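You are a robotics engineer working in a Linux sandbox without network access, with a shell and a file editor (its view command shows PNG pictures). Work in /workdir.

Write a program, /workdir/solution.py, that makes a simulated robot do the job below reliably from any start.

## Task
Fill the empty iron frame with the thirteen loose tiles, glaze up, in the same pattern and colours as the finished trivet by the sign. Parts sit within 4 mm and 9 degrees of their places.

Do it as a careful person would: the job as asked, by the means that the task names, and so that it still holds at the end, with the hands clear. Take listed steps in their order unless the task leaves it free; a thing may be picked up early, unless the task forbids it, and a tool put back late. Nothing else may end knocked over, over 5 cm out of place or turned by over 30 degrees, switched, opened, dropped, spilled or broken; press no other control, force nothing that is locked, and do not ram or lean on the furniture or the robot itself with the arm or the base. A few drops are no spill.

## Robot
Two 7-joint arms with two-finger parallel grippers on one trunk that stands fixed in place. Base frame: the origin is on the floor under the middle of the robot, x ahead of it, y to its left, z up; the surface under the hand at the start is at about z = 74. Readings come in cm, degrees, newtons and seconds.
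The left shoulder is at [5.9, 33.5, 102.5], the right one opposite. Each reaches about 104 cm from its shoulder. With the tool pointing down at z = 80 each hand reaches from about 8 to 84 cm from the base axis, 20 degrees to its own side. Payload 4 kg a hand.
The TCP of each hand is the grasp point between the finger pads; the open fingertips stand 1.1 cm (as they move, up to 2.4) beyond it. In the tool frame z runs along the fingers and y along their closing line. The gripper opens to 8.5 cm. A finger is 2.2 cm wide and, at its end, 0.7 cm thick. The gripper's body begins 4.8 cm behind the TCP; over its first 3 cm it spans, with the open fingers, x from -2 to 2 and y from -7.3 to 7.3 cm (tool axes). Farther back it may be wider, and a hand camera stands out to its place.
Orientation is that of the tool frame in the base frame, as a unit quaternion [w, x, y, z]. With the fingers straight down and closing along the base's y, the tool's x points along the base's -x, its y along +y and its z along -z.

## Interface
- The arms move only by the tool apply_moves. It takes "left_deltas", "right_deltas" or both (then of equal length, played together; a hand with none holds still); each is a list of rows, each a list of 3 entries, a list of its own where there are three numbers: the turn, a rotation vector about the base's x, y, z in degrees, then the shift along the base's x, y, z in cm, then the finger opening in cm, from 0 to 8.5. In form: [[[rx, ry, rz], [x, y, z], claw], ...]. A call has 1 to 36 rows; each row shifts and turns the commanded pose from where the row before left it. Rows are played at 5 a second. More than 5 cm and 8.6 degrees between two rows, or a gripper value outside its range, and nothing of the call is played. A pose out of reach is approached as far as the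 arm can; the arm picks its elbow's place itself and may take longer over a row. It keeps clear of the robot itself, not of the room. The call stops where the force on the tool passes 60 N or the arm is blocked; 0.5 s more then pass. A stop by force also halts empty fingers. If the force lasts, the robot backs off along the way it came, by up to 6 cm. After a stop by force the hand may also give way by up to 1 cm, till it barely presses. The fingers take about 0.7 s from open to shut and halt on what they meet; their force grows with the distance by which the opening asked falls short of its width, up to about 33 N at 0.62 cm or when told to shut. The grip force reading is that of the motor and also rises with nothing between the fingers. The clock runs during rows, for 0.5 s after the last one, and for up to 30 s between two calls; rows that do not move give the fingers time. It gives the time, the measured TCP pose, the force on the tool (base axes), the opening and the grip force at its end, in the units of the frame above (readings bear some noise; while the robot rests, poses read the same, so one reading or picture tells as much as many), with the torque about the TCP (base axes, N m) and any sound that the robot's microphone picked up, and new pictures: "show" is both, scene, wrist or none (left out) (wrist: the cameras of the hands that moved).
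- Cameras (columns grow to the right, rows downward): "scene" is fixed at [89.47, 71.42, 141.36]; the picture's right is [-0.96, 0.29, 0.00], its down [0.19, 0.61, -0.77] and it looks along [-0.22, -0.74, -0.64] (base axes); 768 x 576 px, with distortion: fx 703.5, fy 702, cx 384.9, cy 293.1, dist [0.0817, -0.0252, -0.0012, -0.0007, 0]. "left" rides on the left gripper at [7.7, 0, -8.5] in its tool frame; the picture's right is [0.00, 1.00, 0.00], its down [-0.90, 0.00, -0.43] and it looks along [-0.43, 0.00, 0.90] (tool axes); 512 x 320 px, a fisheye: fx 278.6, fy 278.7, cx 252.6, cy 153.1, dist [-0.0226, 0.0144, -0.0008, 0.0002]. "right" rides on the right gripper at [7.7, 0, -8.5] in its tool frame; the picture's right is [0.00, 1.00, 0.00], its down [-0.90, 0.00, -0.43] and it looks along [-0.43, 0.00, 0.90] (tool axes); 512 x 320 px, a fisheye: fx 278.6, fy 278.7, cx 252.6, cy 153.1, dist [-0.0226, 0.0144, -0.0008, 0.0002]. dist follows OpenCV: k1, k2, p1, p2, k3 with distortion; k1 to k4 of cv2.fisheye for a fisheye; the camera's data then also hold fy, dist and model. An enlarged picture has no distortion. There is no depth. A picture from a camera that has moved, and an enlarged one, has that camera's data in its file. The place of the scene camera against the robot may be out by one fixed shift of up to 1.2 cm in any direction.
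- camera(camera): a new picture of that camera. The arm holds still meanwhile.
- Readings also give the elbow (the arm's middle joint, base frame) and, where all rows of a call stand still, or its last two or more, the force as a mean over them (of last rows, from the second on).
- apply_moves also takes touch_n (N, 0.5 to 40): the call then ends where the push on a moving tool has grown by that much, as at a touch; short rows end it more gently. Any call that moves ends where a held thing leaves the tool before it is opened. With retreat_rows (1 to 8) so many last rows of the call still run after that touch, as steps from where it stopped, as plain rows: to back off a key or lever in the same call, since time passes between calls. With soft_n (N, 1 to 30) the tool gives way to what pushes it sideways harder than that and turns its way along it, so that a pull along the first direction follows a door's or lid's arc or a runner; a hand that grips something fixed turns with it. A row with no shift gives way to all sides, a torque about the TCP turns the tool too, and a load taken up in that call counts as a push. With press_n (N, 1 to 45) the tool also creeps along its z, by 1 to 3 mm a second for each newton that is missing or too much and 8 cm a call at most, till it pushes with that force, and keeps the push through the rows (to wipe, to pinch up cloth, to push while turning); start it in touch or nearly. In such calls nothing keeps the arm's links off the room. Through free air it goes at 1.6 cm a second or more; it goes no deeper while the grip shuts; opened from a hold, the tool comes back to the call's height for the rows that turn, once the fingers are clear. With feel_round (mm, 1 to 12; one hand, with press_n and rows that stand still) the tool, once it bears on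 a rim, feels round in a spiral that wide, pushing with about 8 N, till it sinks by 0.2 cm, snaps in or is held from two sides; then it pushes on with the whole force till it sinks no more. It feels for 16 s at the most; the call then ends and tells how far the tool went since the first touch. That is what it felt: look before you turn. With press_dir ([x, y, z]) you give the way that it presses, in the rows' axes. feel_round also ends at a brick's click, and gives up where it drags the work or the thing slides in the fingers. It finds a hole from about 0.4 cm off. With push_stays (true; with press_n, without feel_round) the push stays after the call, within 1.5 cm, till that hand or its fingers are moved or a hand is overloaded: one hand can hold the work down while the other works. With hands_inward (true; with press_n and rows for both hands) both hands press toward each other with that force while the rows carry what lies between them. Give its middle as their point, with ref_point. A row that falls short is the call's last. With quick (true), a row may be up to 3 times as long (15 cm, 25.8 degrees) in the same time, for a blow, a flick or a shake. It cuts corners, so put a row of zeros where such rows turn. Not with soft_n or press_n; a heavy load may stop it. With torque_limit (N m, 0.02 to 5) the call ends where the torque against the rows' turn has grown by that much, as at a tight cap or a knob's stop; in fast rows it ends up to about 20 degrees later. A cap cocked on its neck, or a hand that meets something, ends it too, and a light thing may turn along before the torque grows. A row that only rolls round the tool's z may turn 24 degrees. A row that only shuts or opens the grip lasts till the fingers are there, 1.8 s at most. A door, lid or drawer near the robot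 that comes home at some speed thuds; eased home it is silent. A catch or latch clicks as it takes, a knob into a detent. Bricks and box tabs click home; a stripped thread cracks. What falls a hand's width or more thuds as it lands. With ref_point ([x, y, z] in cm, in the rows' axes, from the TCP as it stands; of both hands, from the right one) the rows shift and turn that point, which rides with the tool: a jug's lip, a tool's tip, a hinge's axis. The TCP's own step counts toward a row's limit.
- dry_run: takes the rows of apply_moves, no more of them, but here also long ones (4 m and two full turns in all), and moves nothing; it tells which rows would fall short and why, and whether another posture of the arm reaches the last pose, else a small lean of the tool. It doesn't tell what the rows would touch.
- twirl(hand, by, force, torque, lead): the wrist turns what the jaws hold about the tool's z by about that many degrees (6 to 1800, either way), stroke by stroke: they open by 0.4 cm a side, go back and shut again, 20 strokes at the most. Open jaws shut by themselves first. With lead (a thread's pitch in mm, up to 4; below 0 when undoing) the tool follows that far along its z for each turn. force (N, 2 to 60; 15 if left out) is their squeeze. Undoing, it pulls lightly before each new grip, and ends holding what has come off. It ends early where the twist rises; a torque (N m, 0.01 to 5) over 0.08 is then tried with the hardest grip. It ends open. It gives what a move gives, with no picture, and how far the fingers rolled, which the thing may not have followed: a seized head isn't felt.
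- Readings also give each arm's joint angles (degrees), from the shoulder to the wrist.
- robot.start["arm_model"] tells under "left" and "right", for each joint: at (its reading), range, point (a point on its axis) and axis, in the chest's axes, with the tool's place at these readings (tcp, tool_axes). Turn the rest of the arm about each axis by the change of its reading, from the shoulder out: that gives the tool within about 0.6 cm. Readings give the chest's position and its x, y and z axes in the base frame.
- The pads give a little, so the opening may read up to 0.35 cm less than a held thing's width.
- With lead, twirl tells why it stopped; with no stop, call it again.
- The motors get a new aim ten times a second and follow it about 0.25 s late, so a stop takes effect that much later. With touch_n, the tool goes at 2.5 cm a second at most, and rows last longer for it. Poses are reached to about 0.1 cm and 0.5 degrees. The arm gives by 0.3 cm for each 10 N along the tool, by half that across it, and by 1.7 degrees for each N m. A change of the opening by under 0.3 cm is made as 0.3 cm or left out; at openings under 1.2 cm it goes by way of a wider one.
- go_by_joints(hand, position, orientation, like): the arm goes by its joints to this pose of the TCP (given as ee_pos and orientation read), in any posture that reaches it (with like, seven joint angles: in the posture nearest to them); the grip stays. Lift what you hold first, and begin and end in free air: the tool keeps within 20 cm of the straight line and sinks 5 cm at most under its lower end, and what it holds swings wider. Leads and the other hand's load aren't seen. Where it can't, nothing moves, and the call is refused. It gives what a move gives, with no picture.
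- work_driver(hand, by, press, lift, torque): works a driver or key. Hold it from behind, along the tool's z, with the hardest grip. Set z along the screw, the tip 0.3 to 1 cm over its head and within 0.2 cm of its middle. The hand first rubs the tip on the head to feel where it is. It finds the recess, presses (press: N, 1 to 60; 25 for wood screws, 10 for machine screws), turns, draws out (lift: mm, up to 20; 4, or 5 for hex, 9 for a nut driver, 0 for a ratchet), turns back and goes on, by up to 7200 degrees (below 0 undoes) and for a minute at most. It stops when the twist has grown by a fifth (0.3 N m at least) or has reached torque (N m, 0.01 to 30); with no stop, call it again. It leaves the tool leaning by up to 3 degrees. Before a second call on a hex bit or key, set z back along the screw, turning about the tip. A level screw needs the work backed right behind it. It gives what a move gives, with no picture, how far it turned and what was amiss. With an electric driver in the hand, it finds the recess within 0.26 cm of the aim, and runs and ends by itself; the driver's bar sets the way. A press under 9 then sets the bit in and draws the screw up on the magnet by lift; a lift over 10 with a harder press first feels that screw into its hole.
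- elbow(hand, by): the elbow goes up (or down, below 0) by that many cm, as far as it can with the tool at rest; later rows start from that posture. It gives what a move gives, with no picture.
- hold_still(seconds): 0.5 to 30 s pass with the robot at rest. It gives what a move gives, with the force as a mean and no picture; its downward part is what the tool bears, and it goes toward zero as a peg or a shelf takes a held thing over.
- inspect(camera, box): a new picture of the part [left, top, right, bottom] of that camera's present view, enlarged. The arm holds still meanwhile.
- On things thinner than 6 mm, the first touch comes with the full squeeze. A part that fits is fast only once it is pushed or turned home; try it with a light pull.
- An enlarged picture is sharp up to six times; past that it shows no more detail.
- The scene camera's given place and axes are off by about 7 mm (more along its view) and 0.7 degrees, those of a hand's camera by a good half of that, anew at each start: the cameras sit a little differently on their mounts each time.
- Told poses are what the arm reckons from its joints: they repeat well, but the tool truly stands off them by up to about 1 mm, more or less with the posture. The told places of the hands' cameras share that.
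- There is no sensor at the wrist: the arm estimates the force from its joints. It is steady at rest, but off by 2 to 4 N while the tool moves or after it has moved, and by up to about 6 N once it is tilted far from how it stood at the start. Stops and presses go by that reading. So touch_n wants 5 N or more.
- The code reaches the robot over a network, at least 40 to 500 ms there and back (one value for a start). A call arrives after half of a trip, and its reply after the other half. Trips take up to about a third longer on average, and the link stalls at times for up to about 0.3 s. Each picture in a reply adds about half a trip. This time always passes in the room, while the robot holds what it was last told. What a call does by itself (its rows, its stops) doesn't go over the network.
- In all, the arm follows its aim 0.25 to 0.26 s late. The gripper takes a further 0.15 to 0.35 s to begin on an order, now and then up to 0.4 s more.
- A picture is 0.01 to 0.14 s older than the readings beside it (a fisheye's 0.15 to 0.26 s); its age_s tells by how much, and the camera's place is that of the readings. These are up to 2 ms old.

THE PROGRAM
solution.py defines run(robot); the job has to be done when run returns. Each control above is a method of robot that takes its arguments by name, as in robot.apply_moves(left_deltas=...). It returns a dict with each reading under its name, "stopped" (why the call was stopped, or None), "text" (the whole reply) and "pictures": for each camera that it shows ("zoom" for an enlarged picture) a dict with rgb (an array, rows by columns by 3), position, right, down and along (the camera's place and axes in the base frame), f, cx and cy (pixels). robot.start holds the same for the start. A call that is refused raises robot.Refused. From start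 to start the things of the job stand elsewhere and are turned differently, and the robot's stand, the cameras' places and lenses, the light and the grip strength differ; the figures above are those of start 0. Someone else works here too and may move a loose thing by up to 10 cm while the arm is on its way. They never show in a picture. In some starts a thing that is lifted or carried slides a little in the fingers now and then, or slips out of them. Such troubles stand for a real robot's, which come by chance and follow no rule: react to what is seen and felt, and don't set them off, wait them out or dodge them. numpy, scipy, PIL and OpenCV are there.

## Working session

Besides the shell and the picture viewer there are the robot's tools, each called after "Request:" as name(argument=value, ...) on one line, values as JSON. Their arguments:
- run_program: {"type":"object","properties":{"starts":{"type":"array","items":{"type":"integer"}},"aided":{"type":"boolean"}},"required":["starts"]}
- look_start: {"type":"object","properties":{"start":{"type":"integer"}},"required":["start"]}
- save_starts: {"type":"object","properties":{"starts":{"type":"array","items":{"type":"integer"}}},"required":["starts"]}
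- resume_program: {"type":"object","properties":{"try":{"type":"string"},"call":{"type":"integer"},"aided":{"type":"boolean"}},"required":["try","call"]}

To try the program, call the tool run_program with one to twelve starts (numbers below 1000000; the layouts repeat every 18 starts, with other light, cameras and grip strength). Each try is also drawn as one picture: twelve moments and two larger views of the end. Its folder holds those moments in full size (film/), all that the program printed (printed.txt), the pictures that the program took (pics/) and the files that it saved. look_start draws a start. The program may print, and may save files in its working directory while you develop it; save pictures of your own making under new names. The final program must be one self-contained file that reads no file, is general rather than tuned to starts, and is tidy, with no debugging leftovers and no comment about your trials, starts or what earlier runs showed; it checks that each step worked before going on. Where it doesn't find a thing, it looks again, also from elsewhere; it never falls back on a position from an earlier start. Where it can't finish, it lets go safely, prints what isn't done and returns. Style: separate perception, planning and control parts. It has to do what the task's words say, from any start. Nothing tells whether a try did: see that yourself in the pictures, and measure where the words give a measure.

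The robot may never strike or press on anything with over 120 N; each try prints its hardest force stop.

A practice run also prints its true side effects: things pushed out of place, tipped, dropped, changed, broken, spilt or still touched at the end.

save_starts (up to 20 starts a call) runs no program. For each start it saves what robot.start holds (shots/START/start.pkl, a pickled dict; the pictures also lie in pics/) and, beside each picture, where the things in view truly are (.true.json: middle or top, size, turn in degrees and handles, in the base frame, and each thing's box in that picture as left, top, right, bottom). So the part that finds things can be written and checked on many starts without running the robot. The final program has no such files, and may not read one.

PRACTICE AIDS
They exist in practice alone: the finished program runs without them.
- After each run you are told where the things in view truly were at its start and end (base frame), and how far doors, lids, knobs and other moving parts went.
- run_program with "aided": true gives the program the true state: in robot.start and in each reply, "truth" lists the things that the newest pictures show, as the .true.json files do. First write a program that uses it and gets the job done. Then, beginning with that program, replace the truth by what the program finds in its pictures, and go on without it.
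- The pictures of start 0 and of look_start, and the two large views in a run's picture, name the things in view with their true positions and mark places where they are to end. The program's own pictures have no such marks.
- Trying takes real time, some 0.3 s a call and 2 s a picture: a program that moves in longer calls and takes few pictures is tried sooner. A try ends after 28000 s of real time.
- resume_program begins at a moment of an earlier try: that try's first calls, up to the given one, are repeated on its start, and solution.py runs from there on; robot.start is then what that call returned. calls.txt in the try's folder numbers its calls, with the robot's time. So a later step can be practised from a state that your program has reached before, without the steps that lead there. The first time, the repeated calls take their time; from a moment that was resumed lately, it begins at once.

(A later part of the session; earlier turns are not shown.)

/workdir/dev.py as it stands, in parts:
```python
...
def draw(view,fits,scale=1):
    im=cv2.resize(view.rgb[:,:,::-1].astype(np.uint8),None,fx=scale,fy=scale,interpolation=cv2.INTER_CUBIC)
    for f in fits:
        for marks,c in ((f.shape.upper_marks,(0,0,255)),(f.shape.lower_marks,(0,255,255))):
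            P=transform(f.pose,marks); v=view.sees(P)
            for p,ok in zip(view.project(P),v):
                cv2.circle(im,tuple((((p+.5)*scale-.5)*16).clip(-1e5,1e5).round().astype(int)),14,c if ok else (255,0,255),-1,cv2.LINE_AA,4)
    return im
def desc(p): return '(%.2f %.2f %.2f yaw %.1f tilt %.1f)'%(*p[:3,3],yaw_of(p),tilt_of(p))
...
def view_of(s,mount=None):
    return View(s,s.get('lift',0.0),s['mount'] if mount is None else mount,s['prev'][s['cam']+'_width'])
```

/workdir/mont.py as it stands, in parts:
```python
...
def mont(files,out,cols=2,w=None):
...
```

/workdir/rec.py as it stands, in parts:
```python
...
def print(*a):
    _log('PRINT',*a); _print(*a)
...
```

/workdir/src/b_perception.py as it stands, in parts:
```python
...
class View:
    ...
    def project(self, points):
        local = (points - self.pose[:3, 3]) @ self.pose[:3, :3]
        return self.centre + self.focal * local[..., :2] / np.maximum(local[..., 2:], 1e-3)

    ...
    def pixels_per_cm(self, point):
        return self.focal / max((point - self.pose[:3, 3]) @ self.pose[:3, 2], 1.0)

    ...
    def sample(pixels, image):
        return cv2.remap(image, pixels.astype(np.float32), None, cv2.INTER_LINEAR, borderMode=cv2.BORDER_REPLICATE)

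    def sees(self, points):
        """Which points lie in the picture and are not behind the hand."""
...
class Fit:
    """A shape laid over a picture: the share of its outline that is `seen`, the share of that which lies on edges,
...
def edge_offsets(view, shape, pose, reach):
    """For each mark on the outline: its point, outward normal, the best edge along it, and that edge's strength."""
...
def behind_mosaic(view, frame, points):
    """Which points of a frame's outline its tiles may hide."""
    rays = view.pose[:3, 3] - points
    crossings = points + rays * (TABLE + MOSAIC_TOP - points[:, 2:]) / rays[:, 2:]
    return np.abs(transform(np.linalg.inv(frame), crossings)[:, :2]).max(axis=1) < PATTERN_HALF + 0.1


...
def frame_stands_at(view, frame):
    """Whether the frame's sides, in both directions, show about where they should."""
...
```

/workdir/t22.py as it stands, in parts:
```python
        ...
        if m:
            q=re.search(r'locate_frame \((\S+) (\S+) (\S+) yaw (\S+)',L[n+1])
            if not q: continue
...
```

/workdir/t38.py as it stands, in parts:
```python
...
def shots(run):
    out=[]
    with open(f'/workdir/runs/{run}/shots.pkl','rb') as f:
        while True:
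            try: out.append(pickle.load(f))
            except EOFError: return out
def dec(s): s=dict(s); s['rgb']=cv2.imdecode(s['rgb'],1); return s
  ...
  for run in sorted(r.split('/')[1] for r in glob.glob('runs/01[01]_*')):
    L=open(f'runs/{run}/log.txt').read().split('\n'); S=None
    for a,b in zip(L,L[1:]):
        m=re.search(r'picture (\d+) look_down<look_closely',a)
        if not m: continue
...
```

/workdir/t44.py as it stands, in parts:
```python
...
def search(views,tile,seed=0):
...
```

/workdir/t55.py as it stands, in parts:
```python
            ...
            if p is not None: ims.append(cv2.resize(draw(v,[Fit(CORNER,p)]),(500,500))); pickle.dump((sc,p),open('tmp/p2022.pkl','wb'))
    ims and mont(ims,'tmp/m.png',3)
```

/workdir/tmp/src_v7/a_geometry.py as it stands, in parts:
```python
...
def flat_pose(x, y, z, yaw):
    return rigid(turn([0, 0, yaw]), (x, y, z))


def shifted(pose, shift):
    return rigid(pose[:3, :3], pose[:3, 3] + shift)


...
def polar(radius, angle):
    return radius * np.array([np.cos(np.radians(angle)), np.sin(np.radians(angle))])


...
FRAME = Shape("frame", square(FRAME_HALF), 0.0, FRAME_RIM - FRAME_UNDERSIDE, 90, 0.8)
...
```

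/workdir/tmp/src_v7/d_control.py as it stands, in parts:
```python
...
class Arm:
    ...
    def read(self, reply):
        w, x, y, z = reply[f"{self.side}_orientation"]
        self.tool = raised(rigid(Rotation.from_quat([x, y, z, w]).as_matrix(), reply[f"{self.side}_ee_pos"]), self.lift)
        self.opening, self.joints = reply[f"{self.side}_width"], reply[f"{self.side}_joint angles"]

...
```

Request:
run_program(starts=[123,125,126,127], aided=true)

```text
start 123: the program ran to its end; ended at 1380 s after 648 calls; force stops 0; side effects: none; picture: runs/017_start123/film.png
truly, at the start (base frame, cm): empty iron frame middle [68.4, 4.7, 75.1], turned -89.0 degrees; star tile middle [80.8, 3.0, 74.8], turned 15.0 degrees; green petal tile middle [48.0, 11.6, 74.8], turned 41.0 degrees; green petal tile middle [69.0, -17.6, 74.8], turned 57.0 degrees; green petal tile middle [77.8, 26.1, 74.8], turned 172.0 degrees; green petal tile middle [56.5, 2.1, 74.8], turned 106.0 degrees; blue petal tile middle [56.2, -9.2, 74.8], turned 82.0 degrees; blue petal tile middle [69.7, 29.9, 74.8], turned -35.0 degrees; blue petal tile middle [63.3, -10.1, 74.8], turned 108.0 degrees; blue petal tile middle [61.4, 21.9, 74.8], turned 88.0 degrees; corner tile middle [57.9, 34.7, 74.8], turned 60.0 degrees; corner tile middle [68.5, -28.3, 74.8], turned -164.0 degrees; corner tile middle [77.5, 18.0, 74.8], turned -2.0 degrees; corner tile middle [89.0, -13.3, 74.8], turned 90.0 degrees
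truly, at the end (base frame, cm): empty iron frame middle [68.4, 4.7, 75.1], turned -89.0 degrees; star tile middle [68.4, 4.8, 76.2], turned -1.0 degrees; green petal tile middle [68.3, 0.2, 76.2], turned -90.0 degrees; green petal tile middle [73.1, 4.8, 76.2], turned 0.0 degrees; green petal tile middle [63.9, 4.7, 76.2], turned 179.0 degrees; green petal tile middle [68.4, 9.3, 76.2], turned 92.0 degrees; blue petal tile middle [65.2, 8.0, 76.2], turned 137.0 degrees; blue petal tile middle [71.7, 8.0, 76.2], turned 45.0 degrees; blue petal tile middle [65.1, 1.5, 76.2], turned -135.0 degrees; blue petal tile middle [71.6, 1.4, 76.2], turned -45.0 degrees; corner tile middle [64.9, 8.2, 76.2], turned 91.0 degrees; corner tile middle [64.9, 1.2, 76.2], turned -179.0 degrees; corner tile middle [72.0, 8.3, 76.2], turned 0.0 degrees; corner tile middle [72.0, 1.2, 76.2], turned -89.0 degrees
Setback: the right arm was stopped: stopped in row 5 (right hand): the held thing left the tool; the commanded pose is now the measured one.
Setback: test drop.
Setback: test drop.
Setback: the left arm was stopped: stopped in row 7 (left hand): the held thing left the tool; the commanded pose is now the measured one.
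Setback: the right arm fell short of its goal.
Setback: the left arm was stopped: stopped in row 6 (left hand): the held thing left the tool; the commanded pose is now the measured one.
Setback: the fingers did not get hold of the green petal.
Done: all thirteen tiles are in place.

start 125: the program ran to its end; ended at 2324 s after 1009 calls; force stops 0; side effects: none; picture: runs/017_start125/film.png
truly, at the start (base frame, cm): empty iron frame middle [63.3, 5.6, 75.1], turned -89.0 degrees; star tile middle [76.3, -4.9, 74.8], turned 31.0 degrees; green petal tile middle [59.9, 19.4, 74.8], turned 19.0 degrees; green petal tile middle [74.8, -17.5, 74.8], turned 16.0 degrees; green petal tile middle [76.6, 30.1, 74.8], turned -175.0 degrees; green petal tile middle [51.1, -7.4, 74.8], turned 129.0 degrees; blue petal tile middle [60.7, -10.6, 74.8], turned 77.0 degrees; blue petal tile middle [77.7, 23.3, 74.8], turned -68.0 degrees; blue petal tile middle [53.3, -15.0, 74.8], turned 65.0 degrees; blue petal tile middle [69.8, 21.8, 74.8], turned 71.0 degrees; corner tile middle [55.9, 36.7, 74.8], turned 90.0 degrees; corner tile middle [69.7, -28.6, 74.8], turned -146.0 degrees; corner tile middle [77.9, 6.6, 74.8], turned -3.0 degrees; corner tile middle [83.8, -21.7, 74.8], turned 153.0 degrees
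truly, at the end (base frame, cm): empty iron frame middle [63.3, 5.6, 75.1], turned -89.0 degrees; star tile middle [63.1, 5.5, 76.2], turned 49.0 degrees; green petal tile middle [67.7, 5.7, 76.2], turned 3.0 degrees; green petal tile middle [63.5, 1.0, 76.2], turned -89.0 degrees; green petal tile middle [72.1, 31.9, 74.8], turned 42.0 degrees; green petal tile middle [51.9, -8.1, 74.8], turned 161.0 degrees; blue petal tile middle [60.1, 2.2, 76.2], turned -134.0 degrees; blue petal tile middle [66.8, 2.3, 76.2], turned -41.0 degrees; blue petal tile middle [59.8, 8.8, 76.2], turned 136.0 degrees; blue petal tile middle [66.1, 9.0, 76.2], turned 42.0 degrees; corner tile middle [59.6, 9.0, 76.2], turned 91.0 degrees; corner tile middle [66.8, 9.3, 76.2], turned 1.0 degrees; corner tile middle [67.1, 2.0, 76.2], turned -89.0 degrees; corner tile middle [59.9, 1.9, 76.2], turned -179.0 degrees
Setback: test drop.
Setback: test drop.
Setback: the green petal did not go down into its place.
Setback: the green petal did not go down into its place.
Setback: the green petal did not go down into its place.
Setback: the green petal did not go down into its place.
Setback: the green petal did not go down into its place.
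Setback: the green petal did not go down into its place.
Setback: the green petal did not go down into its place.
Setback: the green petal did not go down into its place.
Setback: the green petal did not go down into its place.
Setback: a tile has left its place in the frame.
Setback: the green petal did not go down into its place.
Setback: the green petal did not go down into its place.
Setback: the green petal did not go down into its place.
Not done. Not in place: blue petal, green petal, green petal.

start 126: the program ran to its end; ended at 1033 s after 435 calls; force stops 0; side effects: none; picture: runs/017_start126/film.png
truly, at the start (base frame, cm): empty iron frame middle [68.0, 5.0, 75.1], turned -90.0 degrees; star tile middle [79.1, -8.4, 74.8], turned 47.0 degrees; green petal tile middle [58.4, 21.1, 74.8], turned 13.0 degrees; green petal tile middle [70.1, -18.9, 74.8], turned 39.0 degrees; green petal tile middle [81.1, 24.0, 74.8], turned -173.0 degrees; green petal tile middle [50.4, -6.9, 74.8], turned 116.0 degrees; blue petal tile middle [67.4, -10.0, 74.8], turned 97.0 degrees; blue petal tile middle [69.4, 31.8, 74.8], turned -33.0 degrees; blue petal tile middle [59.1, -18.1, 74.8], turned 103.0 degrees; blue petal tile middle [66.9, 19.5, 74.8], turned 57.0 degrees; corner tile middle [58.9, 34.1, 74.8], turned 71.0 degrees; corner tile middle [65.3, -30.9, 74.8], turned -148.0 degrees; corner tile middle [84.7, 14.8, 74.8], turned 20.0 degrees; corner tile middle [79.9, -26.5, 74.8], turned 101.0 degrees
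truly, at the end (base frame, cm): empty iron frame middle [68.0, 5.0, 75.1], turned -90.0 degrees; star tile middle [68.1, 5.1, 76.2], turned 45.0 degrees; green petal tile middle [68.1, 0.5, 76.2], turned -91.0 degrees; green petal tile middle [72.6, 5.0, 76.2], turned 0.0 degrees; green petal tile middle [63.3, 5.0, 76.2], turned -178.0 degrees; green petal tile middle [68.2, 9.7, 76.2], turned 90.0 degrees; blue petal tile middle [71.3, 1.8, 76.2], turned -46.0 degrees; blue petal tile middle [64.8, 8.4, 76.2], turned 134.0 degrees; blue petal tile middle [64.8, 1.7, 76.2], turned -135.0 degrees; blue petal tile middle [71.4, 8.2, 76.2], turned 45.0 degrees; corner tile middle [64.4, 8.7, 76.2], turned 90.0 degrees; corner tile middle [71.6, 1.6, 76.2], turned -90.0 degrees; corner tile middle [71.6, 8.6, 76.2], turned 0.0 degrees; corner tile middle [64.3, 1.4, 76.2], turned -180.0 degrees
Setback: test drop.
Setback: the right arm was stopped: stopped in row 8 (right hand): the held thing left the tool; the commanded pose is now the measured one.
Setback: test drop.
Done: all thirteen tiles are in place.

start 127: the program ran to its end; ended at 1875 s after 793 calls; force stops 0; side effects: none; picture: runs/017_start127/film.png
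truly, at the start (base frame, cm): empty iron frame middle [64.3, 5.0, 75.1], turned -77.0 degrees; star tile middle [87.0, -3.0, 74.8], turned 78.0 degrees; green petal tile middle [59.6, 22.1, 74.8], turned 24.0 degrees; green petal tile middle [69.6, -21.9, 74.8], turned -9.0 degrees; green petal tile middle [76.0, 30.3, 74.8], turned -148.0 degrees; green petal tile middle [61.9, -11.5, 74.8], turned 86.0 degrees; blue petal tile middle [68.6, -10.6, 74.8], turned 52.0 degrees; blue petal tile middle [67.0, 32.6, 74.8], turned -61.0 degrees; blue petal tile middle [53.2, -15.4, 74.8], turned 95.0 degrees; blue petal tile middle [69.1, 21.9, 74.8], turned 76.0 degrees; corner tile middle [57.1, 34.7, 74.8], turned 117.0 degrees; corner tile middle [56.5, -28.5, 74.8], turned 175.0 degrees; corner tile middle [79.1, 11.6, 74.8], turned 2.0 degrees; corner tile middle [83.6, -19.5, 74.8], turned 103.0 degrees
truly, at the end (base frame, cm): empty iron frame middle [64.3, 5.0, 75.1], turned -77.0 degrees; star tile middle [64.3, 5.0, 76.2], turned 102.0 degrees; green petal tile middle [59.5, 22.9, 74.8], turned 37.0 degrees; green petal tile middle [69.6, -21.9, 74.8], turned -9.0 degrees; green petal tile middle [76.0, 30.3, 74.8], turned -148.0 degrees; green petal tile middle [61.9, -11.4, 74.8], turned 86.0 degrees; blue petal tile middle [60.5, 7.4, 76.2], turned 149.0 degrees; blue petal tile middle [67.0, 32.6, 74.8], turned -61.0 degrees; blue petal tile middle [61.8, 1.1, 76.2], turned -123.0 degrees; blue petal tile middle [69.1, 21.9, 74.8], turned 76.0 degrees; corner tile middle [68.4, 2.4, 76.2], turned -78.0 degrees; corner tile middle [61.6, 0.8, 76.2], turned -167.0 degrees; corner tile middle [48.6, 17.2, 74.8], turned -19.0 degrees; corner tile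 middle [59.9, 7.7, 76.2], turned 103.0 degrees
Setback: the frame seems to have moved.
Setback: the frame seems to have moved.
Setback: the frame seems to have moved.
Setback: test drop.
Setback: a tile has left its place in the frame.
Setback: the frame seems to have moved.
Setback: the frame seems to have moved.
Setback: test drop.
Setback: a tile has left its place in the frame.
Setback: the frame seems to have moved.
Setback: the frame seems to have moved.
Setback: the left arm was stopped: stopped in row 5 (left hand): the held thing left the tool; the commanded pose is now the measured one.
Setback: the frame seems to have moved.
Not done. Not in place: white corner, green petal, blue petal, green petal, green petal, green petal, blue petal.
```

```bash
cd /workdir && cat > t60.py <<'EOF'
from t38 import *
run=sys.argv[1]; S=shots(run); L=open(f'runs/{run}/log.txt').read().split('\n'); ims=[]; fr=None
for i,l in enumerate(L):
    m=re.search(r'locate_frame \((\S+) (\S+) (\S+) yaw (\S+)',l)
    if m: fr=flat_pose(*map(float,m.groups()))
    if 'seems to have moved' in l:
        k=int(re.search(r'picture (\d+)',[x for x in L[:i] if ' place f=' in x][-1]).group(1)); v=view_of(dec(S[k]))
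        points,_,off,st=edge_offsets(v,FRAME,fr,.5); vis=v.sees(points)&~behind_mosaic(v,fr,points); ax=np.abs(FRAME.mark_directions[:,0])>.5
        print(k,desc(fr),[(int(m.sum()),round(float(np.mean(st[m]>.2)),2),round(float(np.median(st[m])),2)) for m in (vis&ax,vis&~ax)])
        if len(ims)<3: ims.append(cv2.resize(draw(v,[Fit(FRAME,fr)]),(460,460)))
mont(ims,'tmp/m.png',3)
EOF
python3 t60.py 017_start127
```

```text
31 (64.25 5.04 76.30 yaw 12.4 tilt 0.0) [(18, 1.0, 0.69), (13, 0.15, 0.08)]
39 (64.28 5.07 76.30 yaw 12.4 tilt 0.0) [(7, 1.0, 0.59), (18, 0.11, 0.06)]
49 (64.24 5.00 76.30 yaw 12.3 tilt 0.0) [(8, 1.0, 0.56), (18, 0.17, 0.07)]
125 (64.26 5.06 76.30 yaw 12.4 tilt 0.0) [(18, 1.0, 0.67), (13, 0.08, 0.05)]
133 (64.29 5.05 76.30 yaw 12.3 tilt 0.0) [(18, 1.0, 0.7), (13, 0.08, 0.05)]
222 (64.24 5.06 76.30 yaw 12.4 tilt 0.0) [(9, 1.0, 0.66), (18, 0.11, 0.06)]
230 (64.24 5.04 76.30 yaw 12.4 tilt 0.0) [(7, 1.0, 0.64), (18, 0.17, 0.1)]
246 (64.26 5.06 76.30 yaw 12.4 tilt 0.0) [(10, 1.0, 0.65), (18, 0.11, 0.05)]
```

View /workdir/tmp/m.png

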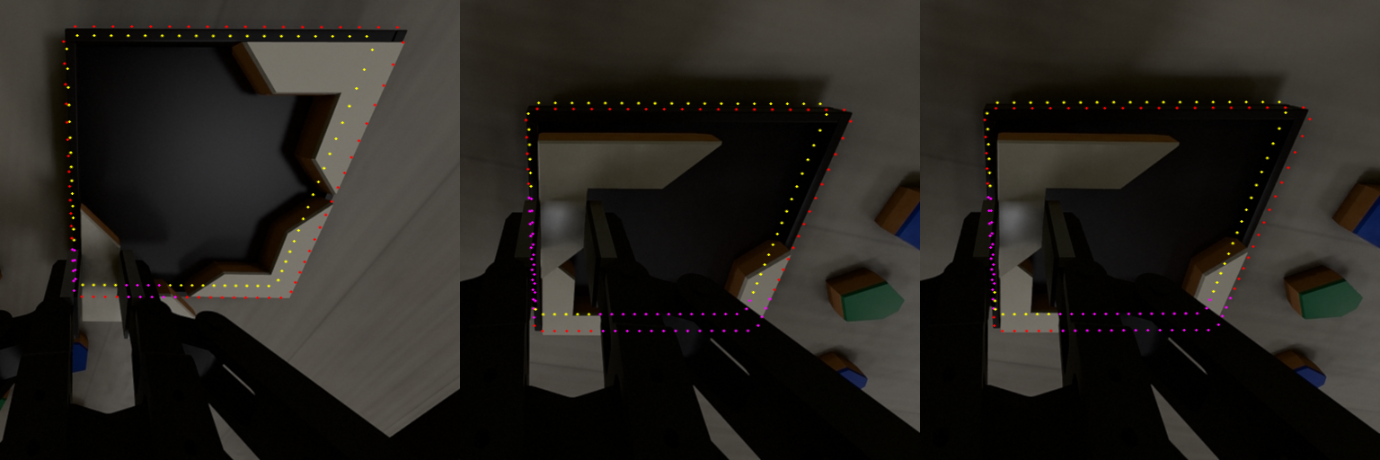

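```bash
cd /workdir && cat > t61.py <<'EOF'
from t38 import *
def new(view,frame,ratio):
    points, normals, _, strengths = edge_offsets(view, FRAME, frame, 0.5)
    beside = view.project(points) + 0.7 * view.pixels_per_cm(frame[:3, 3]) * normals
    lit = view.sample(beside[None], view.rgb)[0].mean(axis=1) > ratio * np.percentile(view.rgb, 85)
    telling = view.sees(points) & ~behind_mosaic(view, frame, points) & (lit | (strengths > 0.2))
    along_x = np.abs(FRAME.mark_directions[:, 0]) > 0.5
    return all(np.mean(strengths[marks] > 0.2) > 0.3 for marks in (telling & along_x, telling & ~along_x) if marks.sum() > 6)
rng=np.random.default_rng(0); T=collections.defaultdict(list)
for f in sorted(glob.glob('runs/01[2367]_*/log.txt'))[int(sys.argv[1])::2]:
    run=f.split('/')[1]; S=shots(run); fr=None; first=True
    for l in open(f):
        m=re.search(r'locate_frame \((\S+) (\S+) (\S+) yaw (\S+)',l)
        if m: fr=flat_pose(*map(float,m.groups())); first=True
        m=re.search(r'picture (\d+) place f=',l)
        if m and first:
            first=False; v=view_of(dec(S[int(m.group(1))]))
            for name,d in (('same',0),('2cm',2),('6cm',6)):
                p=shifted(fr,[*polar(d,rng.random()*360),0])
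                T[name].append([not frame_stands_at(v,p)]+[not new(v,p,r) for r in (.4,.55,.7)])
for k,v in T.items(): print(k,len(v),'alarms old/.4/.55/.7',np.sum(v,0))
EOF
(OMP_NUM_THREADS=1 python3 t61.py 0 & OMP_NUM_THREADS=1 python3 t61.py 1; wait)
```

```text
same 199 alarms old/.4/.55/.7 [8 0 0 0]
2cm 199 alarms old/.4/.55/.7 [157 129 123 110]
6cm 199 alarms old/.4/.55/.7 [151 102  87  70]
same 197 alarms old/.4/.55/.7 [0 0 0 0]
2cm 197 alarms old/.4/.55/.7 [152 128 119 101]
6cm 197 alarms old/.4/.55/.7 [143  91  75  59]
```

```bash
cd /workdir && ls && wc -l src/*.py && cat build.sh && cat ed.py
```

```text
__pycache__
bench_make.py
build.sh
chk.py
ctx.sh
dev.py
e2.py
e3.py
e4.py
e5.py
e6.py
e7.py
e8.py
e9.py
ed.py
ends.py
explib.py
geo.py
geo2.py
geo3.py
mont.py
pics
rec.py
runs
shots
solution.py
src
start0
sumlog.sh
t1.py
t10.py
t11.py
t12.py
t13.py
t14.py
t15.py
t16.py
t17.py
t18.py
t19.py
t2.py
t20.py
t21.py
t22.py
t23.py
t24.py
t25.py
t26.py
t27.py
t28.py
t29.py
t3.py
t30.py
t31.py
t32.py
t33.py
t34.py
t35.py
t36.py
t37.py
t38.py
t39.py
t4.py
t40.py
t41.py
t42.py
t43.py
t44.py
t45.py
t46.py
t47.py
t48.py
t49.py
t5.py
t50.py
t51.py
t52.py
t53.py
t54.py
t55.py
t56.py
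t57.py
t58.py
t59.py
t6.py
t60.py
t61.py
t7.py
t8.py
t9.py
tmp
  252 src/a_geometry.py
  532 src/b_perception.py
  373 src/c_planning.py
  126 src/d_control.py
  438 src/e_job.py
 1721 total
#!/bin/bash
# ./build.sh final | ./build.sh [rounds] [test drops]
cd /workdir
if [ "$1" = final ]; then cat src/[a-e]_*.py > solution.py; else cat src/[a-e]_*.py > solution.py; sed "s/ROUNDS_/${1:-8}/; s/DROPS_/${2:-0}/; s/TUMBLE_/${3:-0}/; s/int('STROKE_')/${4:-0}/" rec.py >> solution.py; fi
python3 -m py_compile solution.py && python3 -m pyflakes solution.py 2>/dev/null | head
def sub(f,a,b,n=1):
    s=open(f).read(); assert s.count(a)>=1,(f,a)
    if n==1: assert s.count(a)==1,(f,a,s.count(a))
    open(f,'w').write(s.replace(a,b))
def between(f,a,b,new):
    s=open(f).read(); i=s.index(a); j=s.index(b,i) if b else len(s); open(f,'w').write(s[:i]+new+s[j:])
A,B,C,D,E=['/workdir/src/%s.py'%n for n in ('a_geometry','b_perception','c_planning','d_control','e_job')]
```

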